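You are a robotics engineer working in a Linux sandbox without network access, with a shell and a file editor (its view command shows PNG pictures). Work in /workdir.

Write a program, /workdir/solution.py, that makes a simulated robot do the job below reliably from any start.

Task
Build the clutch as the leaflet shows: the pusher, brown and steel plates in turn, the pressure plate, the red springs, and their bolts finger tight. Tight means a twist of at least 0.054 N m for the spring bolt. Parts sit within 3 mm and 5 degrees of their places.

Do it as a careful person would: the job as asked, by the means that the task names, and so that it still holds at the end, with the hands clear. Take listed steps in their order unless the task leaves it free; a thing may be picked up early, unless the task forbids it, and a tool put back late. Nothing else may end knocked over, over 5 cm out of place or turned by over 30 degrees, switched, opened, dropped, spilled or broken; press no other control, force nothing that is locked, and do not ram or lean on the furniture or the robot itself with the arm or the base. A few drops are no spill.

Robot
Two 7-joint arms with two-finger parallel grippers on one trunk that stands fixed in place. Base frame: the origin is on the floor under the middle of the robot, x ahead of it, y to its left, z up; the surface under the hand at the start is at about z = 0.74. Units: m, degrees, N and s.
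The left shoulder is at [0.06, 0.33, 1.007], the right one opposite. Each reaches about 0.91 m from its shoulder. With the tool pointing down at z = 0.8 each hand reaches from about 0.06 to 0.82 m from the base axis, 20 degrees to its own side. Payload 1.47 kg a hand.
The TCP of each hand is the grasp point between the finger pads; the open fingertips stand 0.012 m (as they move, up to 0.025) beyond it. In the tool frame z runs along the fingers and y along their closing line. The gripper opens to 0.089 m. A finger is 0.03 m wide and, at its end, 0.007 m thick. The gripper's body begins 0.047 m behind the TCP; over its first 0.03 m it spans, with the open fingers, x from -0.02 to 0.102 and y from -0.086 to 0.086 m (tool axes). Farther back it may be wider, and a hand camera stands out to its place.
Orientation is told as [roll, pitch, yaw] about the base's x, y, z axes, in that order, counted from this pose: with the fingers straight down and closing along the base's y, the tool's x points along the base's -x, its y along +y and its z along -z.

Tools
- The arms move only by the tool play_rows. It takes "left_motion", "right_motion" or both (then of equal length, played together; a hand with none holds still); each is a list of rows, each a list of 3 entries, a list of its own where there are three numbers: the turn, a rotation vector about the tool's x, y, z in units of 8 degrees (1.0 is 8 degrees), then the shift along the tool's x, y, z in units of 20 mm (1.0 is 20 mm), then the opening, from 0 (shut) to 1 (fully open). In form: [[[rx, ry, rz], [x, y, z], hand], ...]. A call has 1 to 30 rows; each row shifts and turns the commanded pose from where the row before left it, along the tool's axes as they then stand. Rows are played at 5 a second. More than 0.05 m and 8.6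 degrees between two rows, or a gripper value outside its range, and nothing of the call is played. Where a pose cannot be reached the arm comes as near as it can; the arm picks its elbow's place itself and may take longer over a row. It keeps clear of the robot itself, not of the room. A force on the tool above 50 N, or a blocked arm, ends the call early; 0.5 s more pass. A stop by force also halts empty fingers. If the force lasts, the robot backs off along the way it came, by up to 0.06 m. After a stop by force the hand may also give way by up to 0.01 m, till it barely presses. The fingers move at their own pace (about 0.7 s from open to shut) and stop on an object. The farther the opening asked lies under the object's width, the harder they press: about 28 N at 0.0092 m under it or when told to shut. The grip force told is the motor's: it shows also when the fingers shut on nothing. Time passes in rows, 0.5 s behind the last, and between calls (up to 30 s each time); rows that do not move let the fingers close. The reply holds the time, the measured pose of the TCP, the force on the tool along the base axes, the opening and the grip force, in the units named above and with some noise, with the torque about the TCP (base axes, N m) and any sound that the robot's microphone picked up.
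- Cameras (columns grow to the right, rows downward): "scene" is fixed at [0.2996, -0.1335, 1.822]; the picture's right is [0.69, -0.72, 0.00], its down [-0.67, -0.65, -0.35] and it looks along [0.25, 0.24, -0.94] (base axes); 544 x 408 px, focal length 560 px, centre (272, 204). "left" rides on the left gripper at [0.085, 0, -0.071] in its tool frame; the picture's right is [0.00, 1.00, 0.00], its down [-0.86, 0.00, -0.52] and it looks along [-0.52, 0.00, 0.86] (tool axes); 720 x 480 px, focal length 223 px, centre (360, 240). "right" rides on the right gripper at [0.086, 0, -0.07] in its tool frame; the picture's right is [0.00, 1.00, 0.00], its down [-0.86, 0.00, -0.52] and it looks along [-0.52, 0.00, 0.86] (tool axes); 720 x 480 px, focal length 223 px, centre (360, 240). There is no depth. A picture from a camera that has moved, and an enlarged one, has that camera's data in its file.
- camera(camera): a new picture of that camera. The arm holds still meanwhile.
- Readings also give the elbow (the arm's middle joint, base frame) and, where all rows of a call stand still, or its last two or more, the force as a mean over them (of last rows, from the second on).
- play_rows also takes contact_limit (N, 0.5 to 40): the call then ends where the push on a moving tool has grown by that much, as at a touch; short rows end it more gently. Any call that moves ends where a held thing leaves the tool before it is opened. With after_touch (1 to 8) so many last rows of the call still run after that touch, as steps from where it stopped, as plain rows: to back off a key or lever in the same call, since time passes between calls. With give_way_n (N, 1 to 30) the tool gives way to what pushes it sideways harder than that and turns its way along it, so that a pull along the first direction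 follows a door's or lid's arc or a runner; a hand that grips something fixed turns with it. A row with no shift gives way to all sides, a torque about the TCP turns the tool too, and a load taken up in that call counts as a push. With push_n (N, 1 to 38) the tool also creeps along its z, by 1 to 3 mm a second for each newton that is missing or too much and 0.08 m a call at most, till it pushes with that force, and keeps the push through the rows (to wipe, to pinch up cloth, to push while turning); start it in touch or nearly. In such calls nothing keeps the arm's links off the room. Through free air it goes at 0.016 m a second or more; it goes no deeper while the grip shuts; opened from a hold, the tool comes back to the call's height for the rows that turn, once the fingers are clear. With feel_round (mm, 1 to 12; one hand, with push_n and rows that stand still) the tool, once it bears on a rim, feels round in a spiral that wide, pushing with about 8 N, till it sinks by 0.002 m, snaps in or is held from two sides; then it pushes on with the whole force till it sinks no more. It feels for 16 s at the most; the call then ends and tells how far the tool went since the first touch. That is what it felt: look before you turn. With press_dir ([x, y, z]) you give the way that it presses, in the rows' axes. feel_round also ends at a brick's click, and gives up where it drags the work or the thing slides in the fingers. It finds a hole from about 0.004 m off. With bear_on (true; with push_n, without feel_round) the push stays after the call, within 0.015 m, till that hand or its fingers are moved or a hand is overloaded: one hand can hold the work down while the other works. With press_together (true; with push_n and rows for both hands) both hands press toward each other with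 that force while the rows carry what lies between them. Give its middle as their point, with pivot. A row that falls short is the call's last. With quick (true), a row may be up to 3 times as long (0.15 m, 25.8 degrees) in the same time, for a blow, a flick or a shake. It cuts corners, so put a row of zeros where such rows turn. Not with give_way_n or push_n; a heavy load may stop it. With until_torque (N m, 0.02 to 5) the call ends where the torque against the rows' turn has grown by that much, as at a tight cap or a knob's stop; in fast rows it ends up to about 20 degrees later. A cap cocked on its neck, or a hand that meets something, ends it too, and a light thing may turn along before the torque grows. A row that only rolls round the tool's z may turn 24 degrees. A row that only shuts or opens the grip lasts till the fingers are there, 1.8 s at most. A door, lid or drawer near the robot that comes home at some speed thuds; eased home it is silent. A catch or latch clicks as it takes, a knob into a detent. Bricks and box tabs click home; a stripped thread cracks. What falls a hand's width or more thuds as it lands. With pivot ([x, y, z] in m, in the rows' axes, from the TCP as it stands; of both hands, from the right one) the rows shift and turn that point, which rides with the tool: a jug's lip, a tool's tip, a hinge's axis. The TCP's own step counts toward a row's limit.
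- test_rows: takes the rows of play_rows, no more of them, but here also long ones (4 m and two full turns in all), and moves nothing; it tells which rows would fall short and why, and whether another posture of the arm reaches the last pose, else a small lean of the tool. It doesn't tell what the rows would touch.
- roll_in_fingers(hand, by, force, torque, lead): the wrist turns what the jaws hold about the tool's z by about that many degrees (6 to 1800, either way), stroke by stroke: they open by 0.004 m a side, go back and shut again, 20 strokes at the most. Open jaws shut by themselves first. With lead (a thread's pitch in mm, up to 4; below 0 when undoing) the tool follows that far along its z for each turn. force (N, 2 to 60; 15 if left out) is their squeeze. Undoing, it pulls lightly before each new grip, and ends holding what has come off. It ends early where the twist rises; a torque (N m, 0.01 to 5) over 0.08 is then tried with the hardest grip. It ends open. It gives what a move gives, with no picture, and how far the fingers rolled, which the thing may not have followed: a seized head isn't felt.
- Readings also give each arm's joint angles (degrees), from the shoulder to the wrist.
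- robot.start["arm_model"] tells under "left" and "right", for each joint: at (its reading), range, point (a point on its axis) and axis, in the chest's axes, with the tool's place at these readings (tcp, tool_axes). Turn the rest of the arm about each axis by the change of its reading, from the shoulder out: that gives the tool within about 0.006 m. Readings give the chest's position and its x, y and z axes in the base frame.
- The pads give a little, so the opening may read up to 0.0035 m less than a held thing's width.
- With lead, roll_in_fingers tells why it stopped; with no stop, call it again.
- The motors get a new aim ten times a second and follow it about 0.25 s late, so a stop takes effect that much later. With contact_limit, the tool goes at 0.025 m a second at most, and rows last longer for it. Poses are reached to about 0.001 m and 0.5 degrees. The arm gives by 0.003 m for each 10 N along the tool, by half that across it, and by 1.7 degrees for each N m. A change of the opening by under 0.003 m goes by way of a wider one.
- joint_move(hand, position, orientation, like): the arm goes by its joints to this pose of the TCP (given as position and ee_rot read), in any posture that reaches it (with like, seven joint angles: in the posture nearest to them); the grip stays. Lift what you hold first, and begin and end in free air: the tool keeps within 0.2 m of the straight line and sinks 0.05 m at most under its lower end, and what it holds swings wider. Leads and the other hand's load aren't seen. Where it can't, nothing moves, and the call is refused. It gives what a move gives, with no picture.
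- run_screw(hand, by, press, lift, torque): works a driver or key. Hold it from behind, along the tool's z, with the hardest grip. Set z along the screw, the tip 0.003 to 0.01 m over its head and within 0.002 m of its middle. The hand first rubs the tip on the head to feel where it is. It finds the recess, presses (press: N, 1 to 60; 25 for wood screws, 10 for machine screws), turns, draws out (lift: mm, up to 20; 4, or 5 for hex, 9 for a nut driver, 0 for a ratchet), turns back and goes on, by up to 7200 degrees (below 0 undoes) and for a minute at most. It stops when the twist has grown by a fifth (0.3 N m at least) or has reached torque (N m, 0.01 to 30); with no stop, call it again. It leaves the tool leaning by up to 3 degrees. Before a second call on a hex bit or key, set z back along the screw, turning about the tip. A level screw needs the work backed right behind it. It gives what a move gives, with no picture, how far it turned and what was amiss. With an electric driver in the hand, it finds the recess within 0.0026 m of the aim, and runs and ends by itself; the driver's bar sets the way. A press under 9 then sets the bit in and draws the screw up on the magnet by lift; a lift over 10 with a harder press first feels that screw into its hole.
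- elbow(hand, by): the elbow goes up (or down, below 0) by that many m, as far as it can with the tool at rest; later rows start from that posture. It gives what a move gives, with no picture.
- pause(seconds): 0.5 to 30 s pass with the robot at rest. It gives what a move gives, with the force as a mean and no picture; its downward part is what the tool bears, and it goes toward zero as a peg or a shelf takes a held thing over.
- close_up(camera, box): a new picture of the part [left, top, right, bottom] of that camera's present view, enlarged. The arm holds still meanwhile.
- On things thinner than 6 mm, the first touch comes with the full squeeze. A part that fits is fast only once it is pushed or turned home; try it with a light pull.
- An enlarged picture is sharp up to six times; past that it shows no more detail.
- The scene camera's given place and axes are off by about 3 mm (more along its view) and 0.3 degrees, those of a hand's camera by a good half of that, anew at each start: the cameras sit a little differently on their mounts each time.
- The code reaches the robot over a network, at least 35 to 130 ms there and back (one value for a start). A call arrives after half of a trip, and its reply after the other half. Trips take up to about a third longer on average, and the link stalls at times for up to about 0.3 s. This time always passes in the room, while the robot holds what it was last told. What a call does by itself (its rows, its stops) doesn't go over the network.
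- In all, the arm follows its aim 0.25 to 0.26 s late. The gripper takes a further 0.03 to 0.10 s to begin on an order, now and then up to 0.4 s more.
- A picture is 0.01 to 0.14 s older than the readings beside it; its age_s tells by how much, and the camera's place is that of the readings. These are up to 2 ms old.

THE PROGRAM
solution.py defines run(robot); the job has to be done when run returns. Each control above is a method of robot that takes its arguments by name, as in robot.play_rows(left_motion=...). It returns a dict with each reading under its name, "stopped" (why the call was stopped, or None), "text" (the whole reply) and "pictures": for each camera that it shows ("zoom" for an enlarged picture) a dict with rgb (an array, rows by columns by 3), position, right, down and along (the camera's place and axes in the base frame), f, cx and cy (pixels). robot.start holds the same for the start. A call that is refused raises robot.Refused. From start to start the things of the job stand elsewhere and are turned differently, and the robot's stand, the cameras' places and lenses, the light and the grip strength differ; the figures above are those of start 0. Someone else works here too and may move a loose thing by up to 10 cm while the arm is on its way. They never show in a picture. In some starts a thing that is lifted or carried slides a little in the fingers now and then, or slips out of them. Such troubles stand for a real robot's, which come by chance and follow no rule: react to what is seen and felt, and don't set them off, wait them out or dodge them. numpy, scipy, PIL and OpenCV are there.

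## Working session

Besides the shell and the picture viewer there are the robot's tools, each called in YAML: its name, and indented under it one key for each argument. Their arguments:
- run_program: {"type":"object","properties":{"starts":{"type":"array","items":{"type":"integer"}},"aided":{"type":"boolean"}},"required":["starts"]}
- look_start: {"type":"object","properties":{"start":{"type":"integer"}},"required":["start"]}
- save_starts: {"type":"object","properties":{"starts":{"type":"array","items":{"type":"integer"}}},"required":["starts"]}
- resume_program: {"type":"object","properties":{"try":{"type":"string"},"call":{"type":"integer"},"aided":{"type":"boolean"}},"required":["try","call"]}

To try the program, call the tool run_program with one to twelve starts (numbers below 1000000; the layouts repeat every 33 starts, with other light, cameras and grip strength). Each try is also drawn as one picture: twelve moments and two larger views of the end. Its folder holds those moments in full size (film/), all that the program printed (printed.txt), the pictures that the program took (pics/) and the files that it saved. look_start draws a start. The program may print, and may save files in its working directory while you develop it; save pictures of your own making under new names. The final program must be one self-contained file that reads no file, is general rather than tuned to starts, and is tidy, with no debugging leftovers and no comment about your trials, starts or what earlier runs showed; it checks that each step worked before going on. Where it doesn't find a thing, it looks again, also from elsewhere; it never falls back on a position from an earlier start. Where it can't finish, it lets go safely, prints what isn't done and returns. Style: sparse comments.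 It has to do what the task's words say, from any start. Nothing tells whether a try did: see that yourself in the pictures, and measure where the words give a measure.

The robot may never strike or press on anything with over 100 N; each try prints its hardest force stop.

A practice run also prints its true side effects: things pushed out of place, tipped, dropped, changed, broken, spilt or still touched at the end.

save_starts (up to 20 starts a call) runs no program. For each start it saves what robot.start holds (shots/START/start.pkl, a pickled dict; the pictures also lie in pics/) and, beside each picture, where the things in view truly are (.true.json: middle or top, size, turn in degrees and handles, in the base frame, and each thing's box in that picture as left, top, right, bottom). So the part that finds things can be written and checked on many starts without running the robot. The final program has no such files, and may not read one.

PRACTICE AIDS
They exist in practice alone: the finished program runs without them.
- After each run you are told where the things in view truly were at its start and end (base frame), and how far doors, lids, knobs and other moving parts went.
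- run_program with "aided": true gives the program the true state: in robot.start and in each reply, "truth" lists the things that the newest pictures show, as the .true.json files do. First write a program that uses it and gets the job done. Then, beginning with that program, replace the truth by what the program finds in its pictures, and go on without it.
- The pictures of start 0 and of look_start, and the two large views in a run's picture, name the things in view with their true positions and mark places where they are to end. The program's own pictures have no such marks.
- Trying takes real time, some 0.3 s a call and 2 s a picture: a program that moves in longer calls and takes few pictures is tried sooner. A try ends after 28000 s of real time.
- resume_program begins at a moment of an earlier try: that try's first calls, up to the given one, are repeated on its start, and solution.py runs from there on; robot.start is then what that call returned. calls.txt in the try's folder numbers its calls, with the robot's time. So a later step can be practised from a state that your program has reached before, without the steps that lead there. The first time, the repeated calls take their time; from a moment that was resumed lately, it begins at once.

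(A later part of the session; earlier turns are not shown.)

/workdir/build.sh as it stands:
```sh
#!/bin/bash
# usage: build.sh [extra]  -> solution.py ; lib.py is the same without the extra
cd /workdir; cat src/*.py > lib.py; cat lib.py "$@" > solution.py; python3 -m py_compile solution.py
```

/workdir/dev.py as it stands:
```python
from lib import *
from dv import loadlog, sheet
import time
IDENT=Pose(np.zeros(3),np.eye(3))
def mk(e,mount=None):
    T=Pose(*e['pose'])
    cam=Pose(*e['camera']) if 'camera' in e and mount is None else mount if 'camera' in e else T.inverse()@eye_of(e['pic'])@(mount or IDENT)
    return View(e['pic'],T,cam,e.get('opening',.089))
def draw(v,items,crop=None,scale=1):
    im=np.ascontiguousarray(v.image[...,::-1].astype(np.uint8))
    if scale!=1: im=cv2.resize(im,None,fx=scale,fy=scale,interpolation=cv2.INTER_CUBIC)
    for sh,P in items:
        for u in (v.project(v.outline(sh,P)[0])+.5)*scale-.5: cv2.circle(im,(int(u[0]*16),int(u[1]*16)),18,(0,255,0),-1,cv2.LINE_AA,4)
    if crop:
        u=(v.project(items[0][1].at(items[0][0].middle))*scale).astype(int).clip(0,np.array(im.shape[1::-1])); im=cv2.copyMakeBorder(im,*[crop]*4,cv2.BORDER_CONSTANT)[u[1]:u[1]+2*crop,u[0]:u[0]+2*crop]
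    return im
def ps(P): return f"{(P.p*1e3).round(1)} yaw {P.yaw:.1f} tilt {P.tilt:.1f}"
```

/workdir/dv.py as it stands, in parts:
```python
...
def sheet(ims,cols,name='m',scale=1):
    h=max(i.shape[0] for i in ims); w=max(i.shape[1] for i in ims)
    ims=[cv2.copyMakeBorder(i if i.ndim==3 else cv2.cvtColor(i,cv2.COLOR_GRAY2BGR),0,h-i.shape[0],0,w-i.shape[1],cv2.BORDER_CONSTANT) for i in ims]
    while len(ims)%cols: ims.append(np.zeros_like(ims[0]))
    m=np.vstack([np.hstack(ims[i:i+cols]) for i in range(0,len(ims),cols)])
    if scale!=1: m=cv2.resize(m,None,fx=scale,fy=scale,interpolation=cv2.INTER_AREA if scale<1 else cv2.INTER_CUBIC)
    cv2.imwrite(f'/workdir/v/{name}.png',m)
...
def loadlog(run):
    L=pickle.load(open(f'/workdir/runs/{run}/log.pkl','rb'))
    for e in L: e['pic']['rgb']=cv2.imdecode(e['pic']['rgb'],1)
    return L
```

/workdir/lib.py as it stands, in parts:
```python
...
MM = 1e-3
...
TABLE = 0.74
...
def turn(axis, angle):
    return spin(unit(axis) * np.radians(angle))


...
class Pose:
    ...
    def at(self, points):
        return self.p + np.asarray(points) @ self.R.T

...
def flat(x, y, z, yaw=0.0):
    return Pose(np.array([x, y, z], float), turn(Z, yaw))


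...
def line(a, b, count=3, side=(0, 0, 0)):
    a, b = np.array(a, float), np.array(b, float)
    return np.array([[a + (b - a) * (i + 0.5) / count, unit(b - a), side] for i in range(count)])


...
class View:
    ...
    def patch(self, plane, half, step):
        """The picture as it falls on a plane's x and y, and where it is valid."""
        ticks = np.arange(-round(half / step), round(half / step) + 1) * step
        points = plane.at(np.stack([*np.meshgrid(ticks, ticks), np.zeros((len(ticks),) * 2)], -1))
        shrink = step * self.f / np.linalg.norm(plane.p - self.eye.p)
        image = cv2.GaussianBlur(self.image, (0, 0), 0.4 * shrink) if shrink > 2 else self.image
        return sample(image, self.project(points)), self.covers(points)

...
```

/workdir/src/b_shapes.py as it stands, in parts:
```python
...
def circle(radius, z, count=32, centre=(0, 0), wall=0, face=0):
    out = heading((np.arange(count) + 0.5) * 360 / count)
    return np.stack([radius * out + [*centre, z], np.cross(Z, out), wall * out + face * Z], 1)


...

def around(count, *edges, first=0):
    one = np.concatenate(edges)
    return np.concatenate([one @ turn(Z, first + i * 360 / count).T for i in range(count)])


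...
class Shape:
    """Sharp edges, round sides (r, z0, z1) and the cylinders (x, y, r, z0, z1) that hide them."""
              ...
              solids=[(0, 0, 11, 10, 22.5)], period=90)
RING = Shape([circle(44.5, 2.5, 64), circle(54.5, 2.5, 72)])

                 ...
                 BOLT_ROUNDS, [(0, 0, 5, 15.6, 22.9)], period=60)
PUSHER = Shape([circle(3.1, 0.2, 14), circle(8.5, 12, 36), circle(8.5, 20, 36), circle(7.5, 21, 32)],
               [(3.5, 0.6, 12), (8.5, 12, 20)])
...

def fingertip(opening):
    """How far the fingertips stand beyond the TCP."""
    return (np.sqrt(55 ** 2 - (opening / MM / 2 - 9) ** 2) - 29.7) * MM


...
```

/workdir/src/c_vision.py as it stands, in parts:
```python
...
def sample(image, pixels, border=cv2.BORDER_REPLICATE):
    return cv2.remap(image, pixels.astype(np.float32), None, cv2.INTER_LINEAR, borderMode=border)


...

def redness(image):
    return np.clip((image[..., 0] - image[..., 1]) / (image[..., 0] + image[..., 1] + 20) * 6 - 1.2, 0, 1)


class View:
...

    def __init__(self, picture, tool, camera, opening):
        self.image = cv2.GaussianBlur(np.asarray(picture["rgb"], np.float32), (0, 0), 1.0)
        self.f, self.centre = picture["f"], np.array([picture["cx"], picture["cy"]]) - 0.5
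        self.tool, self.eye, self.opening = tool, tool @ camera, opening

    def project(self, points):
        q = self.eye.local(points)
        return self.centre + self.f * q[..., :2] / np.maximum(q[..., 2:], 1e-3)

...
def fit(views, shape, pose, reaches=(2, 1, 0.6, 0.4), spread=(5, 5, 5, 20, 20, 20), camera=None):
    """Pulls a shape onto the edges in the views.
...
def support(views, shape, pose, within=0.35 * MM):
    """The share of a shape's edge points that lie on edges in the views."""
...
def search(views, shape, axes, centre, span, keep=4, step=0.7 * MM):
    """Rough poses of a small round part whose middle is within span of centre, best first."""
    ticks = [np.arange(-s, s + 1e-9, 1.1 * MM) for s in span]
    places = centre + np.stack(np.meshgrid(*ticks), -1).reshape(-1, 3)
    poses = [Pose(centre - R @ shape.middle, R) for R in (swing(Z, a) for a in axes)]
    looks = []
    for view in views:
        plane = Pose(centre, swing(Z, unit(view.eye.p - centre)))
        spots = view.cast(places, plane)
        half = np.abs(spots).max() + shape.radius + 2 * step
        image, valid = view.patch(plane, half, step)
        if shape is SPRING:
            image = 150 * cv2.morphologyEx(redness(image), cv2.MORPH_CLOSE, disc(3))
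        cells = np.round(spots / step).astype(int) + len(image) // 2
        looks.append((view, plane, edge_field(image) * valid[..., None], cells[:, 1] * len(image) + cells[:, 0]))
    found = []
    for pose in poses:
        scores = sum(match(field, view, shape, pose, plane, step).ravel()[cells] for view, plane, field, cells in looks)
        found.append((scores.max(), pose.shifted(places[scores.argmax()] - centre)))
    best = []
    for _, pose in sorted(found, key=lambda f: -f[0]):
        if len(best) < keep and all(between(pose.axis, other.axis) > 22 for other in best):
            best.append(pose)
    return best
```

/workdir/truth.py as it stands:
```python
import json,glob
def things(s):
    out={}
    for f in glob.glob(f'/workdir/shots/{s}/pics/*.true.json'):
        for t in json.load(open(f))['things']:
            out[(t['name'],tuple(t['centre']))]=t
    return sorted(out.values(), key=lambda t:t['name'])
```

run_program:
  starts: [6,15,16,24,29,8,7,12]
  aided: true

```text
start 6: the program ran to its end; ended at 32 s after 16 calls; force stops 0; side effects: none; picture: runs/025_start6/film.png
truly, at the start (base frame, m): clutch basket middle [0.416, 0.012, 0.788], turned -172.0 degrees; friction plate middle [0.485, 0.377, 0.761], turned -88.0 degrees; friction plate middle [0.49, 0.237, 0.761], turned -79.0 degrees; friction plate middle [0.625, 0.382, 0.761], turned -102.0 degrees; friction plate middle [0.63, 0.242, 0.761], turned -83.0 degrees; steel plate middle [0.523, -0.175, 0.761], turned -83.0 degrees; steel plate middle [0.523, -0.315, 0.761], turned -94.0 degrees; steel plate middle [0.663, -0.175, 0.761], turned -78.0 degrees; pressure plate middle [0.663, -0.315, 0.771], turned -80.0 degrees; clutch pusher middle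 [0.759, -0.217, 0.751], turned 97.0 degrees; clutch spring middle [0.557, -0.009, 0.753], turned -69.0 degrees; clutch spring middle [0.554, 0.068, 0.753], turned 42.0 degrees; clutch spring middle [0.627, 0.092, 0.748], turned 90.0 degrees; clutch spring middle [0.628, -0.005, 0.748], turned 87.0 degrees; spring bolt middle [0.595, 0.096, 0.752], turned 1.0 degrees; spring bolt middle [0.671, 0.034, 0.764], turned 180.0 degrees
truly, at the end (base frame, m): clutch basket middle [0.416, 0.012, 0.788], turned -172.0 degrees; friction plate middle [0.485, 0.377, 0.761], turned -88.0 degrees; friction plate middle [0.49, 0.237, 0.761], turned -79.0 degrees; friction plate middle [0.625, 0.382, 0.761], turned -102.0 degrees; friction plate middle [0.63, 0.242, 0.761], turned -83.0 degrees; steel plate middle [0.523, -0.175, 0.761], turned -83.0 degrees; steel plate middle [0.523, -0.315, 0.761], turned -94.0 degrees; steel plate middle [0.663, -0.175, 0.761], turned -78.0 degrees; pressure plate middle [0.663, -0.315, 0.771], turned -80.0 degrees; clutch pusher middle [0.759, -0.217, 0.751], turned 97.0 degrees; clutch spring middle [0.557, -0.009, 0.753], turned -69.0 degrees; clutch spring middle [0.554, 0.068, 0.753], turned 42.0 degrees; clutch spring middle [0.627, 0.092, 0.748], turned 90.0 degrees; clutch spring middle [0.628, -0.005, 0.748], turned 87.0 degrees; spring bolt middle [0.595, 0.096, 0.752], turned 1.0 degrees; spring bolt middle [0.671, 0.034, 0.764], turned 180.0 degrees

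start 15: the program ran to its end; ended at 31 s after 16 calls; force stops 0; side effects: none; picture: runs/025_start15/film.png
truly, at the start (base frame, m): clutch basket middle [0.528, 0.11, 0.788], turned -90.0 degrees; friction plate middle [0.479, 0.447, 0.761], turned -86.0 degrees; friction plate middle [0.488, 0.307, 0.761], turned -77.0 degrees; friction plate middle [0.618, 0.456, 0.761], turned -100.0 degrees; friction plate middle [0.628, 0.316, 0.761], turned -81.0 degrees; steel plate middle [0.523, -0.075, 0.761], turned -83.0 degrees; steel plate middle [0.523, -0.215, 0.761], turned -94.0 degrees; steel plate middle [0.663, -0.075, 0.761], turned -78.0 degrees; pressure plate middle [0.663, -0.215, 0.771], turned -80.0 degrees; clutch pusher middle [0.68, 0.139, 0.758], turned 76.0 degrees; clutch spring middle [0.395, 0.176, 0.753], turned -100.0 degrees; clutch spring middle [0.68, 0.016, 0.753], turned -76.0 degrees; clutch spring middle [0.761, 0.043, 0.753], turned -174.0 degrees; clutch spring middle [0.758, 0.124, 0.753], turned -175.0 degrees; spring bolt middle [0.757, 0.238, 0.752], turned -159.0 degrees; spring bolt middle [0.697, 0.092, 0.764], turned 178.0 degrees
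truly, at the end (base frame, m): clutch basket middle [0.528, 0.11, 0.788], turned -90.0 degrees; friction plate middle [0.479, 0.447, 0.761], turned -86.0 degrees; friction plate middle [0.488, 0.307, 0.761], turned -77.0 degrees; friction plate middle [0.618, 0.456, 0.761], turned -100.0 degrees; friction plate middle [0.628, 0.316, 0.761], turned -81.0 degrees; steel plate middle [0.523, -0.075, 0.761], turned -83.0 degrees; steel plate middle [0.523, -0.215, 0.761], turned -94.0 degrees; steel plate middle [0.663, -0.075, 0.761], turned -78.0 degrees; pressure plate middle [0.663, -0.215, 0.771], turned -80.0 degrees; clutch pusher middle [0.68, 0.139, 0.758], turned 76.0 degrees; clutch spring middle [0.395, 0.176, 0.753], turned -100.0 degrees; clutch spring middle [0.68, 0.016, 0.753], turned -76.0 degrees; clutch spring middle [0.761, 0.043, 0.753], turned -174.0 degrees; clutch spring middle [0.758, 0.124, 0.753], turned -175.0 degrees; spring bolt middle [0.757, 0.238, 0.752], turned -159.0 degrees; spring bolt middle [0.697, 0.092, 0.764], turned 178.0 degrees

start 16: the program ran to its end; ended at 32 s after 16 calls; force stops 0; side effects: none; picture: runs/025_start16/film.png
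truly, at the start (base frame, m): clutch basket middle [0.487, 0.013, 0.788], turned -88.0 degrees; friction plate middle [0.502, 0.366, 0.761], turned -88.0 degrees; friction plate middle [0.506, 0.226, 0.761], turned -79.0 degrees; friction plate middle [0.642, 0.369, 0.761], turned -102.0 degrees; friction plate middle [0.646, 0.23, 0.761], turned -83.0 degrees; steel plate middle [0.552, -0.183, 0.761], turned -86.0 degrees; steel plate middle [0.546, -0.322, 0.761], turned -97.0 degrees; steel plate middle [0.692, -0.189, 0.761], turned -81.0 degrees; pressure plate middle [0.686, -0.329, 0.771], turned -83.0 degrees; clutch pusher middle [0.758, -0.086, 0.751], turned 109.0 degrees; clutch spring middle [0.651, 0.05, 0.761], turned 45.0 degrees; clutch spring middle [0.6, 0.084, 0.753], turned -8.0 degrees; clutch spring middle [0.672, -0.01, 0.761], turned 90.0 degrees; clutch spring middle [0.757, 0.144, 0.753], turned 74.0 degrees; spring bolt middle [0.757, -0.005, 0.752], turned 116.0 degrees; spring bolt middle [0.716, 0.031, 0.764], turned 90.0 degrees
truly, at the end (base frame, m): clutch basket middle [0.487, 0.013, 0.788], turned -88.0 degrees; friction plate middle [0.502, 0.366, 0.761], turned -88.0 degrees; friction plate middle [0.506, 0.226, 0.761], turned -79.0 degrees; friction plate middle [0.642, 0.369, 0.761], turned -102.0 degrees; friction plate middle [0.646, 0.23, 0.761], turned -83.0 degrees; steel plate middle [0.552, -0.183, 0.761], turned -86.0 degrees; steel plate middle [0.546, -0.322, 0.761], turned -97.0 degrees; steel plate middle [0.692, -0.189, 0.761], turned -81.0 degrees; pressure plate middle [0.686, -0.329, 0.771], turned -83.0 degrees; clutch pusher middle [0.758, -0.086, 0.751], turned 109.0 degrees; clutch spring middle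 [0.651, 0.05, 0.761], turned 45.0 degrees; clutch spring middle [0.6, 0.084, 0.753], turned -8.0 degrees; clutch spring middle [0.672, -0.01, 0.761], turned 90.0 degrees; clutch spring middle [0.757, 0.144, 0.753], turned 74.0 degrees; spring bolt middle [0.757, -0.005, 0.752], turned 116.0 degrees; spring bolt middle [0.716, 0.031, 0.764], turned 90.0 degrees

start 24: the program ran to its end; ended at 31 s after 16 calls; force stops 0; side effects: none; picture: runs/025_start24/film.png
truly, at the start (base frame, m): clutch basket middle [0.528, 0.06, 0.788], turned -90.0 degrees; friction plate middle [0.432, 0.415, 0.761], turned -80.0 degrees; friction plate middle [0.456, 0.277, 0.761], turned -71.0 degrees; friction plate middle [0.57, 0.439, 0.761], turned -94.0 degrees; friction plate middle [0.594, 0.301, 0.761], turned -75.0 degrees; steel plate middle [0.523, -0.125, 0.761], turned -83.0 degrees; steel plate middle [0.523, -0.265, 0.761], turned -94.0 degrees; steel plate middle [0.663, -0.125, 0.761], turned -78.0 degrees; pressure plate middle [0.663, -0.265, 0.771], turned -80.0 degrees; clutch pusher middle [0.429, -0.131, 0.751], turned 72.0 degrees; clutch spring middle [0.673, -0.021, 0.761], turned -51.0 degrees; clutch spring middle [0.404, 0.069, 0.753], turned -93.0 degrees; clutch spring middle [0.752, -0.002, 0.753], turned 118.0 degrees; clutch spring middle [0.757, -0.093, 0.753], turned 152.0 degrees; spring bolt middle [0.755, -0.144, 0.752], turned 6.0 degrees; spring bolt middle [0.429, 0.022, 0.752], turned -154.0 degrees
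truly, at the end (base frame, m): clutch basket middle [0.528, 0.06, 0.788], turned -90.0 degrees; friction plate middle [0.432, 0.415, 0.761], turned -80.0 degrees; friction plate middle [0.456, 0.277, 0.761], turned -71.0 degrees; friction plate middle [0.57, 0.439, 0.761], turned -94.0 degrees; friction plate middle [0.594, 0.301, 0.761], turned -75.0 degrees; steel plate middle [0.523, -0.125, 0.761], turned -83.0 degrees; steel plate middle [0.523, -0.265, 0.761], turned -94.0 degrees; steel plate middle [0.663, -0.125, 0.761], turned -78.0 degrees; pressure plate middle [0.663, -0.265, 0.771], turned -80.0 degrees; clutch pusher middle [0.429, -0.131, 0.751], turned 72.0 degrees; clutch spring middle [0.673, -0.021, 0.761], turned -51.0 degrees; clutch spring middle [0.404, 0.069, 0.753], turned -93.0 degrees; clutch spring middle [0.752, -0.002, 0.753], turned 118.0 degrees; clutch spring middle [0.757, -0.093, 0.753], turned 152.0 degrees; spring bolt middle [0.755, -0.144, 0.752], turned 6.0 degrees; spring bolt middle [0.429, 0.022, 0.752], turned -154.0 degrees

start 29: the program ran to its end; ended at 31 s after 16 calls; force stops 0; side effects: none; picture: runs/025_start29/film.png
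truly, at the start (base frame, m): clutch basket middle [0.582, 0.121, 0.788], turned -92.0 degrees; friction plate middle [0.467, 0.482, 0.761], turned -103.0 degrees; friction plate middle [0.435, 0.346, 0.761], turned -94.0 degrees; friction plate middle [0.603, 0.449, 0.761], turned -117.0 degrees; friction plate middle [0.571, 0.313, 0.761], turned -98.0 degrees; steel plate middle [0.558, -0.074, 0.761], turned -88.0 degrees; steel plate middle [0.546, -0.213, 0.761], turned -99.0 degrees; steel plate middle [0.697, -0.086, 0.761], turned -83.0 degrees; pressure plate middle [0.685, -0.225, 0.771], turned -85.0 degrees; clutch pusher middle [0.686, 0.041, 0.758], turned -62.0 degrees; clutch spring middle [0.808, -0.072, 0.753], turned -110.0 degrees; clutch spring middle [0.708, 0.086, 0.761], turned 137.0 degrees; clutch spring middle [0.441, 0.118, 0.753], turned 122.0 degrees; clutch spring middle [0.457, 0.189, 0.753], turned 80.0 degrees; spring bolt middle [0.766, 0.172, 0.764], turned 90.0 degrees; spring bolt middle [0.808, 0.142, 0.752], turned -5.0 degrees
truly, at the end (base frame, m): clutch basket middle [0.582, 0.121, 0.788], turned -92.0 degrees; friction plate middle [0.467, 0.482, 0.761], turned -103.0 degrees; friction plate middle [0.435, 0.346, 0.761], turned -94.0 degrees; friction plate middle [0.603, 0.449, 0.761], turned -117.0 degrees; friction plate middle [0.571, 0.313, 0.761], turned -98.0 degrees; steel plate middle [0.558, -0.074, 0.761], turned -88.0 degrees; steel plate middle [0.546, -0.213, 0.761], turned -99.0 degrees; steel plate middle [0.697, -0.086, 0.761], turned -83.0 degrees; pressure plate middle [0.685, -0.225, 0.771], turned -85.0 degrees; clutch pusher middle [0.686, 0.041, 0.758], turned -62.0 degrees; clutch spring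 middle [0.808, -0.072, 0.753], turned -110.0 degrees; clutch spring middle [0.708, 0.086, 0.761], turned 137.0 degrees; clutch spring middle [0.441, 0.118, 0.753], turned 122.0 degrees; clutch spring middle [0.457, 0.189, 0.753], turned 80.0 degrees; spring bolt middle [0.766, 0.172, 0.764], turned 90.0 degrees; spring bolt middle [0.808, 0.142, 0.752], turned -5.0 degrees

start 8: the program ran to its end; ended at 31 s after 16 calls; force stops 0; side effects: none; picture: runs/025_start8/film.png
truly, at the start (base frame, m): clutch basket middle [0.528, 0.01, 0.788], turned -90.0 degrees; friction plate middle [0.49, 0.367, 0.761], turned -88.0 degrees; friction plate middle [0.496, 0.228, 0.761], turned -79.0 degrees; friction plate middle [0.63, 0.374, 0.761], turned -102.0 degrees; friction plate middle [0.636, 0.234, 0.761], turned -83.0 degrees; steel plate middle [0.498, -0.191, 0.761], turned -79.0 degrees; steel plate middle [0.506, -0.331, 0.761], turned -90.0 degrees; steel plate middle [0.637, -0.183, 0.761], turned -74.0 degrees; pressure plate middle [0.646, -0.322, 0.771], turned -76.0 degrees; clutch pusher middle [0.678, 0.093, 0.758], turned -61.0 degrees; clutch spring middle [0.417, 0.002, 0.753], turned -136.0 degrees; clutch spring middle [0.623, -0.079, 0.753], turned -71.0 degrees; clutch spring middle [0.404, 0.069, 0.753], turned -144.0 degrees; clutch spring middle [0.69, -0.058, 0.761], turned 3.0 degrees; spring bolt middle [0.684, 0.001, 0.76], turned 58.0 degrees; spring bolt middle [0.637, -0.017, 0.76], turned -132.0 degrees
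truly, at the end (base frame, m): clutch basket middle [0.528, 0.01, 0.788], turned -90.0 degrees; friction plate middle [0.49, 0.367, 0.761], turned -88.0 degrees; friction plate middle [0.496, 0.228, 0.761], turned -79.0 degrees; friction plate middle [0.63, 0.374, 0.761], turned -102.0 degrees; friction plate middle [0.636, 0.234, 0.761], turned -83.0 degrees; steel plate middle [0.498, -0.191, 0.761], turned -79.0 degrees; steel plate middle [0.506, -0.331, 0.761], turned -90.0 degrees; steel plate middle [0.637, -0.183, 0.761], turned -74.0 degrees; pressure plate middle [0.646, -0.322, 0.771], turned -76.0 degrees; clutch pusher middle [0.678, 0.093, 0.758], turned -61.0 degrees; clutch spring middle [0.417, 0.002, 0.753], turned -136.0 degrees; clutch spring middle [0.623, -0.079, 0.753], turned -71.0 degrees; clutch spring middle [0.404, 0.069, 0.753], turned -144.0 degrees; clutch spring middle [0.69, -0.058, 0.761], turned 3.0 degrees; spring bolt middle [0.684, 0.001, 0.76], turned 58.0 degrees; spring bolt middle [0.637, -0.017, 0.76], turned -132.0 degrees

start 7: the program ran to its end; ended at 31 s after 16 calls; force stops 0; side effects: none; picture: runs/025_start7/film.png
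truly, at the start (base frame, m): clutch basket middle [0.536, 0.101, 0.788], turned -89.0 degrees; friction plate middle [0.477, 0.44, 0.761], turned -90.0 degrees; friction plate middle [0.477, 0.3, 0.761], turned -81.0 degrees; friction plate middle [0.617, 0.44, 0.761], turned -104.0 degrees; friction plate middle [0.617, 0.3, 0.761], turned -85.0 degrees; steel plate middle [0.483, -0.077, 0.761], turned -83.0 degrees; steel plate middle [0.483, -0.217, 0.761], turned -94.0 degrees; steel plate middle [0.623, -0.077, 0.761], turned -78.0 degrees; pressure plate middle [0.623, -0.217, 0.771], turned -80.0 degrees; clutch pusher middle [0.755, -0.182, 0.751], turned 17.0 degrees; clutch spring middle [0.686, 0.004, 0.752], turned -6.0 degrees; clutch spring middle [0.745, 0.278, 0.753], turned 173.0 degrees; clutch spring middle [0.412, 0.185, 0.753], turned -40.0 degrees; clutch spring middle [0.757, 0.181, 0.753], turned 180.0 degrees; spring bolt middle [0.669, 0.14, 0.76], turned 120.0 degrees; spring bolt middle [0.641, 0.216, 0.75], turned -48.0 degrees
truly, at the end (base frame, m): clutch basket middle [0.536, 0.101, 0.788], turned -89.0 degrees; friction plate middle [0.477, 0.44, 0.761], turned -90.0 degrees; friction plate middle [0.477, 0.3, 0.761], turned -81.0 degrees; friction plate middle [0.617, 0.44, 0.761], turned -104.0 degrees; friction plate middle [0.617, 0.3, 0.761], turned -85.0 degrees; steel plate middle [0.483, -0.077, 0.761], turned -83.0 degrees; steel plate middle [0.483, -0.217, 0.761], turned -94.0 degrees; steel plate middle [0.623, -0.077, 0.761], turned -78.0 degrees; pressure plate middle [0.623, -0.217, 0.771], turned -80.0 degrees; clutch pusher middle [0.755, -0.182, 0.751], turned 17.0 degrees; clutch spring middle [0.686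, 0.004, 0.752], turned -6.0 degrees; clutch spring middle [0.745, 0.278, 0.753], turned 173.0 degrees; clutch spring middle [0.412, 0.185, 0.753], turned -40.0 degrees; clutch spring middle [0.757, 0.181, 0.753], turned 180.0 degrees; spring bolt middle [0.669, 0.14, 0.76], turned 120.0 degrees; spring bolt middle [0.641, 0.216, 0.75], turned -48.0 degrees

start 12: the program ran to its end; ended at 31 s after 16 calls; force stops 0; side effects: none; picture: runs/025_start12/film.png
truly, at the start (base frame, m): clutch basket middle [0.49, 0.069, 0.788], turned 174.0 degrees; friction plate middle [0.451, 0.392, 0.761], turned -88.0 degrees; friction plate middle [0.455, 0.252, 0.761], turned -79.0 degrees; friction plate middle [0.591, 0.397, 0.761], turned -102.0 degrees; friction plate middle [0.595, 0.257, 0.761], turned -83.0 degrees; steel plate middle [0.494, -0.14, 0.761], turned -78.0 degrees; steel plate middle [0.505, -0.28, 0.761], turned -89.0 degrees; steel plate middle [0.633, -0.129, 0.761], turned -73.0 degrees; pressure plate middle [0.644, -0.269, 0.771], turned -75.0 degrees; clutch pusher middle [0.626, 0.035, 0.751], turned 108.0 degrees; clutch spring middle [0.621, -0.035, 0.748], turned -45.0 degrees; clutch spring middle [0.747, -0.103, 0.753], turned 11.0 degrees; clutch spring middle [0.672, 0.04, 0.761], turned 90.0 degrees; clutch spring middle [0.752, 0.054, 0.753], turned -69.0 degrees; spring bolt middle [0.716, 0.122, 0.764], turned 90.0 degrees; spring bolt middle [0.61, 0.146, 0.752], turned -130.0 degrees
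truly, at the end (base frame, m): clutch basket middle [0.49, 0.069, 0.788], turned 174.0 degrees; friction plate middle [0.451, 0.392, 0.761], turned -88.0 degrees; friction plate middle [0.455, 0.252, 0.761], turned -79.0 degrees; friction plate middle [0.591, 0.397, 0.761], turned -102.0 degrees; friction plate middle [0.595, 0.257, 0.761], turned -83.0 degrees; steel plate middle [0.494, -0.14, 0.761], turned -78.0 degrees; steel plate middle [0.505, -0.28, 0.761], turned -89.0 degrees; steel plate middle [0.633, -0.129, 0.761], turned -73.0 degrees; pressure plate middle [0.644, -0.269, 0.771], turned -75.0 degrees; clutch pusher middle [0.626, 0.035, 0.751], turned 108.0 degrees; clutch spring middle [0.621, -0.035, 0.748], turned -45.0 degrees; clutch spring middle [0.747, -0.103, 0.753], turned 11.0 degrees; clutch spring middle [0.672, 0.04, 0.761], turned 90.0 degrees; clutch spring middle [0.752, 0.054, 0.753], turned -69.0 degrees; spring bolt middle [0.716, 0.122, 0.764], turned 90.0 degrees; spring bolt middle [0.61, 0.146, 0.752], turned -130.0 degrees
```

```bash
cd /workdir && cat > s1.py <<'E'
from dev import *
import sys
def hues(image):
    logs=np.log(image+8)
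    rel=logs-np.median(logs[::4,::4],axis=(0,1))
    a,b=rel[...,0]-rel[...,1],rel[...,2]-rel[...,1]
    return a,b,rel[...,1]
ims=[]
for s,i in ((6,2),(15,2),(16,3),(24,5),(29,2),(8,2)):
    L=loadlog(f'025_start{s}'); v=mk(L[i]); a,b,l=hues(v.image); print(s,np.median(v.image,axis=(0,1)))
    ims.append(v.image[...,::-1].astype(np.uint8)); ims.append(np.dstack([128+b*250,128+l*0,128+a*250]).clip(0,255).astype(np.uint8))
sheet(ims,4,'b',.55)
E
python3 s1.py
```

```text
6 [139.9097  107.58644  70.01027]
15 [134.79013 106.73716  75.95137]
16 [105.96992  87.36456  64.29934]
24 [104.81452   86.879585  65.60197 ]
29 [125.81873  98.30022  69.74498]
8 [137.47278   89.1149    55.869987]
```

View /workdir/v/b.png

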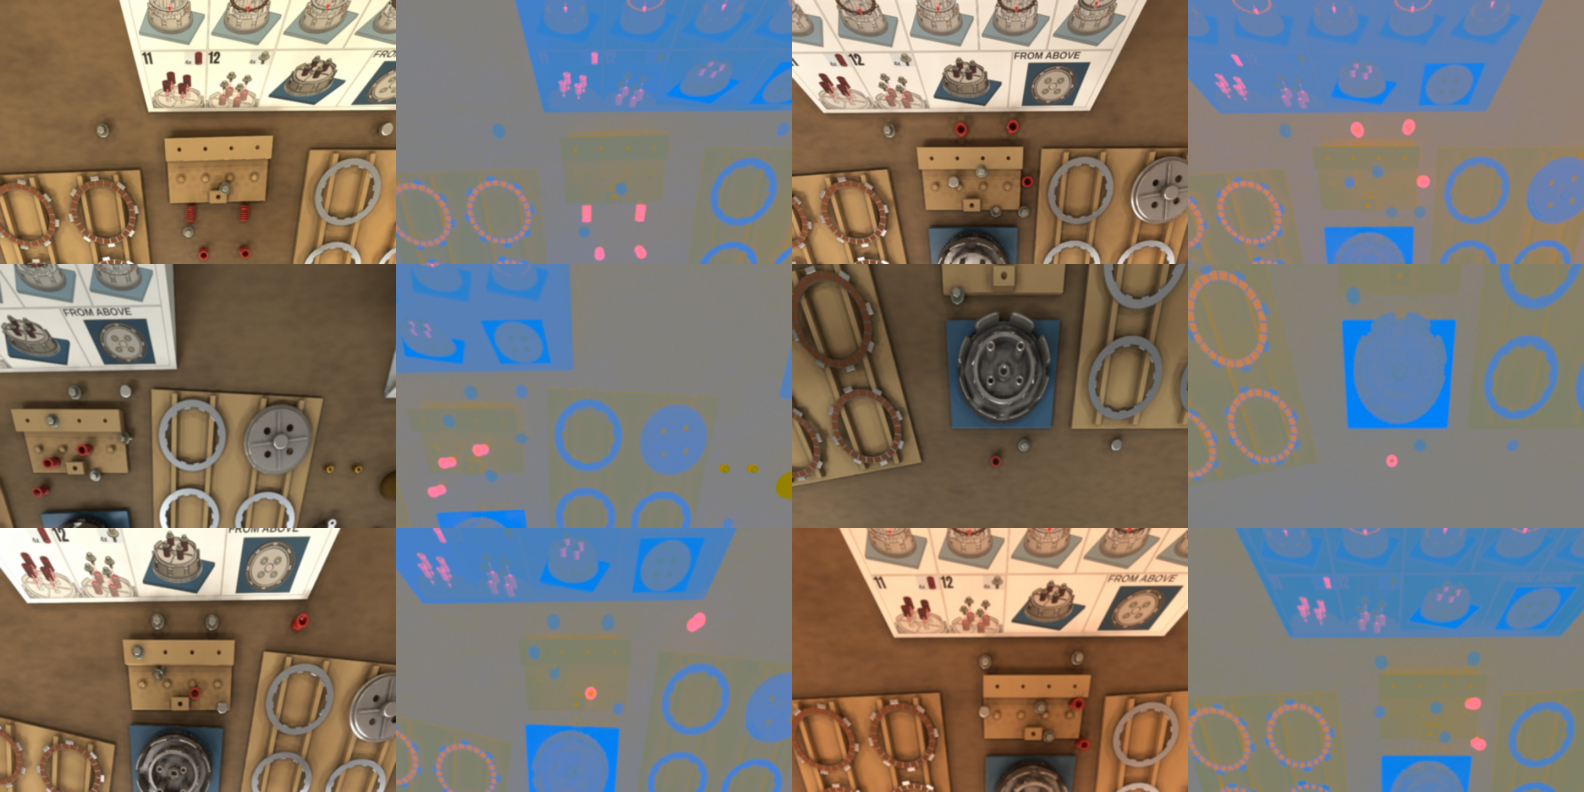

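```bash
cd /workdir && cat > s2.py <<'E'
from dev import *
L=loadlog('025_start24'); V=[mk(e) for e in L]
def ortho(v,c,z,half,step):
    im,ok=v.patch(Pose(np.array([*c,z]),turn(Z,0)),half,step); im=(im*ok[...,None])[...,::-1].astype(np.uint8).copy()
    n=len(im)//2
    for k in range(-20,21):
        q=int(n+k*.02/step)
        if 0<=q<len(im): cv2.line(im,(q,0),(q,6),(0,255,255)); cv2.line(im,(0,q),(6,q),(0,255,255)); cv2.putText(im,str(k*20),(q-10,18),0,.3,(0,255,255)); cv2.putText(im,str(k*20),(8,q+3),0,.3,(0,255,255))
    return im
sheet([ortho(V[3],(.593,-.195),.748,.17,.0005),ortho(V[3],(.593,-.195),.76,.17,.0005)],2,'b')
v=V[2]; logs=np.log(v.image+8); rel=logs-np.median(np.log(V[0].image+8),axis=(0,1))
E
python3 s2.py
```

```text
(no output)
```

View /workdir/v/b.png

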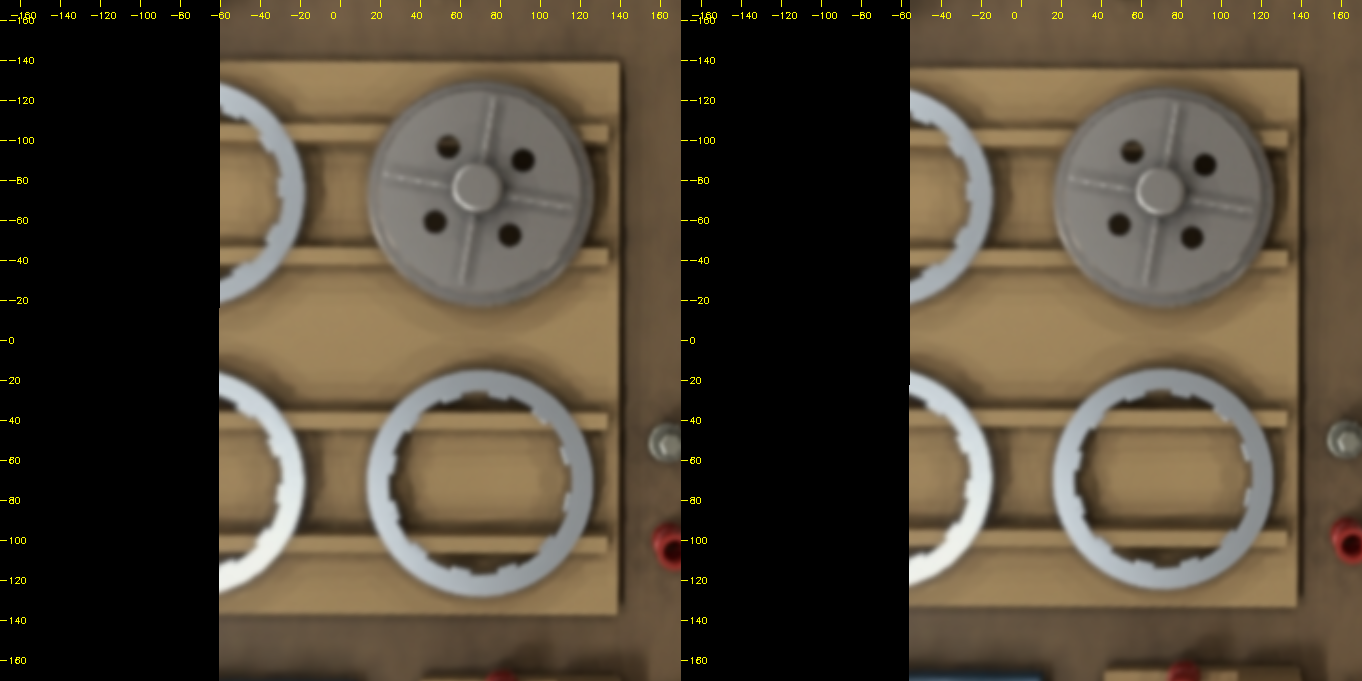

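```bash
cd /workdir && python3 - <<'E'
s=open('src/c_vision.py').read()
s=s.replace('''def redness(image):
    return np.clip((image[..., 0] - image[..., 1]) / (image[..., 0] + image[..., 1] + 20) * 6 - 1.2, 0, 1)
''','''def chroma(image):
    logs = np.log(image + 8)
    return logs[..., ::2] - logs[..., 1:2]


def commonest_hue(images):
    hues = np.concatenate([chroma(image[::5, ::5]).reshape(-1, 2) for image in images])
    counts, reds, blues = np.histogram2d(*hues.T, bins=200, range=[[-1, 1]] * 2)
    i, j = np.unravel_index(cv2.GaussianBlur(counts, (0, 0), 1.5).argmax(), counts.shape)
    return np.array([reds[i], blues[j]], np.float32) + 0.005


def tint(image, table_hue, colour):
    """How surely each pixel has a colour, from 0 to 1, judged against the table's own."""
    red, blue = np.moveaxis(chroma(image) - table_hue, -1, 0)
    cold = blue - red
    margin = {"red": red - 0.55, "brown": np.minimum(red - 0.15, 0.6 - red), "cold": cold - 0.17,
              "metal": np.minimum(cold - 0.17, 0.85 - cold), "any": 3 * (np.hypot(red, blue) - 0.055)}[colour]
    return np.clip(margin / 0.1 + 0.5, 0, 1)
''')
s=s.replace('''    def __init__(self, picture, tool, camera, opening):''','''    def __init__(self, picture, tool, camera, opening, table_hue):''')
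s=s.replace("self.tool, self.eye, self.opening = tool, tool @ camera, opening","self.tool, self.eye, self.opening, self.table_hue = tool, tool @ camera, opening, table_hue")
s=s.replace("cv2.morphologyEx(redness(image), ","cv2.morphologyEx(tint(image, view.table_hue, \"red\"), ")
open('src/c_vision.py','w').write(s)
s=open('src/b_shapes.py').read()
s=s.replace('''def around(count''','''def rectangle(x0, x1, y0, y1, z):
    corners = [(x0, y0, z), (x1, y0, z), (x1, y1, z), (x0, y1, z)]
    return np.concatenate([line(a, b, int(np.linalg.norm(np.subtract(a, b)) / 6) + 1)
                           for a, b in zip(corners, corners[1:] + corners[:1])])


def around(count''')
i,j=s.index('RING = Shape'),s.index('PUSHER = Shape')
s=s[:i]+'''
BOLT = Shape([circle(2.5, 0.2, 12), circle(9.5, 14, 36), circle(9.5, 15.6, 36), circle(5.2, 23.2, 20)],
             [(2.9, 0.5, 14), (9.5, 14, 15.6), (5.3, 15.6, 23.2)])
'''+s[j:]
s=s.replace('''

def fingertip(''','''
# Blocks are (x0, x1, y0, y1, top) and pegs (x, y, radius, top).
TRAY_BLOCKS = [(-138, 138, -138, 138, 8)] + [(-133, 133, y - 4, y + 4, 20) for y in (-100, -40, 40, 100)]
RACK_BLOCKS = [(-50, 50, -83, 83, 8), (18, 50, -83, 83, 25), (-50, -30, -14, 14, 25)]
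RACK_PEGS = [(-10, y, 4.5, 16) for y in (-63, -21, 21, 63)]
LEAFLET_BLOCKS = [(x, 200, -212, 212, 1.8 * (x + 5)) for x in range(0, 150, 5)]
BASE_BLOCKS = [(-82, 82, -72, 72, 16)]
TRAY = Shape([rectangle(*block) for block in TRAY_BLOCKS])
RACK = Shape([rectangle(*block) for block in RACK_BLOCKS] + [circle(r, z, 8, (x, y)) for x, y, r, z in RACK_PEGS]
             + [circle(3.1, 25, 8, (34, y)) for y in (-62, -21, 21, 62)] + [circle(4, 25, 8, (-40, 0))])


def fingertip(''')
open('src/b_shapes.py','w').write(s)
s=open('dev.py').read()
s=s.replace("e.get('opening',.089))","e.get('opening',.089),e.get('hue',np.array([.23,-.35],np.float32)))")
open('dev.py','w').write(s)
E
cat > src/e_survey.py <<'E'


# ---------------------------------------------------------------- survey of the table
# A stencil gives the distance in mm from a thing's outline, below zero inside it.

def ring_stencil(x, y):
    return np.abs(np.hypot(x, y) - 49.5) - 5


def disc_stencil(radius):
    return lambda x, y: np.hypot(x, y) - radius


def block_stencil(x0, x1, y0, y1, *_):
    return lambda x, y: np.maximum(np.maximum(x0 - x, x - x1), np.maximum(y0 - y, y - y1))


def leaflet_stencil(x, y):
    return np.where(x < 20, block_stencil(0, 99, -210, 210)(x, y), 99)


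class Survey:
    """Finds things by their colour and outline in views from high above."""
    STEP = 2 * MM
    XS, YS = np.arange(0.29, 0.97, STEP), np.arange(-0.52, 0.70, STEP)

    def __init__(self, views):
        self.views = views
        self.weights = [np.ones(view.image.shape[:2], np.float32) for view in views]

    def mosaic(self, masks, height):
        points = np.stack(np.broadcast_arrays(self.XS, self.YS[:, None], TABLE + height * MM), -1)
        total, weight = 0, 0
        for view, mask, shown in zip(self.views, masks, self.weights):
            both = sample(np.dstack([mask * shown, shown]), view.project(points), cv2.BORDER_CONSTANT)
            total, weight = total + both[..., 0], weight + both[..., 1]
        return total / np.maximum(weight, 0.5)

    def find(self, colour, stencil, size, heights, yaws=(0,), least=0.4, rim=10):
        """Poses at which a stencil of that half size holds the colour and its rim does not, best first."""
        masks = [tint(view.image, view.table_hue, colour) for view in self.views]
        ticks = np.arange(-((size + rim) // 2), (size + rim) // 2 + 1) * 2.0
        grid = np.stack([*np.meshgrid(ticks, ticks), np.zeros((len(ticks),) * 2)], -1)
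        best = np.zeros((len(self.YS), len(self.XS), 3), np.float32)
        for height in heights:
            mosaic = self.mosaic(masks, height)
            for yaw in yaws:
                distance = stencil(*np.moveaxis(grid @ turn(Z, yaw), -1, 0)[:2])
                inside, outside = distance < 0, (distance > 1) & (distance < rim)
                kernel = inside / inside.sum() - outside / outside.sum()
                score = cv2.filter2D(mosaic, -1, kernel, borderType=cv2.BORDER_CONSTANT)
                better = score > best[..., 0]
                best[better] = np.c_[score[better], np.tile([height, yaw], (better.sum(), 1))]
        scores, found = best[..., 0].copy(), []
        while scores.max() > least:
            row, column = np.unravel_index(scores.argmax(), scores.shape)
            _, height, yaw = best[row, column].tolist()
            found.append(flat(self.XS[column], self.YS[row], TABLE + height * MM, yaw))
            found[-1].score = scores.max()
            cv2.circle(scores, (int(column), int(row)), int(0.5 * size), 0, -1)
        return found

    def blank(self, points):
        """Leaves what lies within the points' hull out of later searches."""
        for view, weight in zip(self.views, self.weights):
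            pixels = view.project(points).clip(-1e4, 1e4).astype(np.int32)
            cv2.fillConvexPoly(weight, cv2.convexHull(pixels), 0)

    def blank_round(self, pose, radius, top):
        self.blank(pose.at(np.concatenate([circle(radius, z)[:, 0] for z in (0, top)]) * MM))

    def furniture(self, shape, block, size, yaws):
        poses = []
        for rough in self.find("any", block_stencil(*block), size, [8], yaws):
            fits = [fit(self.views, shape, flat(*rough.p[:2], TABLE, rough.yaw + flip), (7, 4, 2.5, 1.5),
                        (6, 6, 0.01, 0.01, 0.01, 4)) for flip in (0, 90, 180, 270)]
            pose = max(fits, key=lambda p: support(self.views, shape, p, 1.2 * MM))
            pose.score = rough.score, support(self.views, shape, pose, 1.2 * MM)
            poses.append(pose)
        return poses
E
./build.sh; cat > s3.py <<'E'
from dev import *
import sys
from truth import things
def views(run):
    L=[e for e in loadlog(run) if e['tag']=='survey'][:6]; V=[mk(e) for e in L]
    for h in ('left','right'):
        hue=commonest_hue([v.image for v,e in zip(V,L) if e['hand']==h])
        for v,e in zip(V,L):
            if e['hand']==h: v.table_hue=hue
    return V
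def sh(l): return ' '.join(f"({P.p[0]*1e3:.0f},{P.p[1]*1e3:.0f},{P.p[2]*1e3:.0f},{P.yaw:.0f}|{np.round(P.score,2)})" for P in l)
if __name__=='__main__':
  for s in sys.argv[1:]:
    V=views(s); S=Survey(V); t=time.time(); print(s,V[0].table_hue,V[-1].table_hue)
    print(' leaflet',sh(S.find('cold',leaflet_stencil,220,[0],range(-30,31,3))))
    print(' base',sh(S.find('cold',block_stencil(*BASE_BLOCKS[0]),115,[16],range(0,180,6))))
    print(' brown',sh(S.find('brown',ring_stencil,56,[3,13,23],least=.25)))
    print(' steel',sh(S.find('metal',ring_stencil,56,[2,12,22],least=.25)))
    print(' cover',sh(S.find('metal',disc_stencil(54.5),56,[4,24])))
    print(' tray',sh(S.furniture(TRAY,TRAY_BLOCKS[0],200,range(-45,45,4))))
    print(' rack',sh(S.furniture(RACK,RACK_BLOCKS[0],100,range(-45,46,5))),round(time.time()-t,1))
E
python3 s3.py 025_start24 025_start8 025_start6
```

```text
025_start24 [ 0.225      -0.26500002] [ 0.185 -0.275]
 leaflet (782,60,740,0|0.949999988079071) (462,-68,740,3|0.4699999988079071) (782,-162,740,0|0.44999998807907104) (782,282,740,0|0.4300000071525574)
 base (528,58,756,90|0.7900000214576721) (848,-70,756,90|0.6200000047683716) (850,190,756,90|0.5899999737739563) (846,46,756,96|0.5199999809265137)
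 brown (456,276,763,0|0.5199999809265137) (594,300,763,0|0.5099999904632568) (570,438,763,0|0.49000000953674316) (432,414,763,0|0.46000000834465027)
 steel (664,-126,762,0|0.8999999761581421) (524,-126,762,0|0.8999999761581421) (524,-266,762,0|0.8999999761581421) (664,-266,762,0|0.5699999928474426)
 cover (664,-266,764,0|0.9599999785423279) (802,-480,744,0|0.46000000834465027)
 tray (594,-196,740,0|[0.76 0.68]) (513,357,740,-170|[0.63 0.78]) (595,11,740,0|[0.4  0.21])
 rack (506,58,740,-180|[0.63 0.3 ]) (682,59,740,0|[0.53 0.51]) (681,-251,740,1|[0.46 0.24]) (832,187,740,0|[0.44 0.33]) (866,-115,740,90|[0.43 0.22]) (506,-251,740,180|[0.43 0.31]) (610,318,740,10|[0.41 0.27]) (681,-141,740,-0|[0.41 0.23]) (506,-142,740,-180|[0.41 0.31]) 19.5
025_start8 [ 0.415 -0.465] [ 0.24499999 -0.345     ]
 leaflet (786,22,740,0|0.949999988079071) (448,-80,740,-3|0.47999998927116394) (788,-198,740,0|0.44999998807907104) (786,244,740,0|0.4300000071525574)
 base (526,8,756,90|0.7699999809265137) (846,-108,756,90|0.6399999856948853) (854,156,756,90|0.6100000143051147) (848,6,756,90|0.5) (370,628,756,0|0.44999998807907104) (612,628,756,0|0.4300000071525574) (614,-334,756,168|0.4099999964237213)
 brown (496,226,763,0|0.5699999928474426) (490,366,763,0|0.550000011920929) (636,232,763,0|0.5400000214576721) (630,372,763,0|0.5099999904632568)
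 steel (636,-184,762,0|0.9200000166893005) (506,-332,762,0|0.9200000166893005) (496,-194,762,0|0.9200000166893005) (644,-324,762,0|0.5699999928474426)
 cover (644,-324,764,0|0.9599999785423279) (316,654,764,0|0.46000000834465027) (582,652,764,0|0.4300000071525574) (750,640,744,0|0.4099999964237213) (426,658,744,0|0.4000000059604645)
 tray (571,-259,740,4|[0.77 0.7 ]) (562,298,740,-178|[0.71 0.72])
 rack (505,8,740,-180|[0.63 0.33]) (681,8,740,-0|[0.47 0.6 ]) (662,-308,740,4|[0.47 0.32]) (869,-136,740,-88|[0.46 0.31]) (480,-209,740,-177|[0.45 0.33]) (487,-319,740,-177|[0.44 0.33]) (833,150,740,-180|[0.44 0.27]) (655,-199,740,3|[0.42 0.27]) (337,619,740,-90|[0.41 0.14]) (653,247,740,3|[0.4  0.25]) 17.9
025_start6 [ 0.24499999 -0.385     ] [ 0.265      -0.32500002]
 leaflet (784,-52,740,0|0.9399999976158142) (786,-272,740,0|0.4399999976158142) (784,170,740,0|0.41999998688697815)
 base (414,10,756,6|0.7599999904632568) (848,-192,756,84|0.6700000166893005) (846,90,756,96|0.6399999856948853) (846,-62,756,96|0.5099999904632568)
 brown (488,238,763,0|0.5699999928474426) (484,378,763,0|0.5600000023841858) (628,244,763,0|0.550000011920929) (622,382,763,0|0.5400000214576721)
 steel (522,-314,762,0|0.9200000166893005) (522,-174,762,0|0.9100000262260437) (662,-172,762,0|0.8899999856948853) (662,-314,762,0|0.5799999833106995)
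 cover (662,-312,764,0|0.949999988079071) (868,132,764,0|0.44999998807907104)
 tray (555,310,740,-178|[0.68 0.7 ]) (591,-243,740,0|[0.53 0.6 ]) (782,45,740,90|[0.49 0.17])
 rack (446,23,740,9|[0.61 0.28]) (708,46,740,2|[0.51 0.23]) (869,-199,740,-89|[0.5  0.26]) (865,-411,740,-0|[0.49 0.03]) (866,97,740,91|[0.47 0.3 ]) (645,259,740,2|[0.42 0.28]) (503,-189,740,-180|[0.42 0.3 ]) 14.4
```

```bash
cd /workdir && cat > s4.py <<'E'
from s3 import *
ims=[]
for s in ('025_start6','025_start15'):
    V=views(s); S=Survey(V)
    ims.append(S.mosaic([tint(v.image,v.table_hue,'any') for v in V],8)*255)
    ims.append(128+1000*S.mosaic([(chroma(v.image)-v.table_hue)[...,1] for v in V],8))
    ims.append(128+200*S.mosaic([np.log(v.image[...,1]/np.median(v.image[...,1])+.01) for v in V],8))
sheet([i.clip(0,255).astype(np.uint8).T[::-1,::-1] for i in ims],3,'b',.85)
E
python3 s4.py
```

```text
(no output)
```

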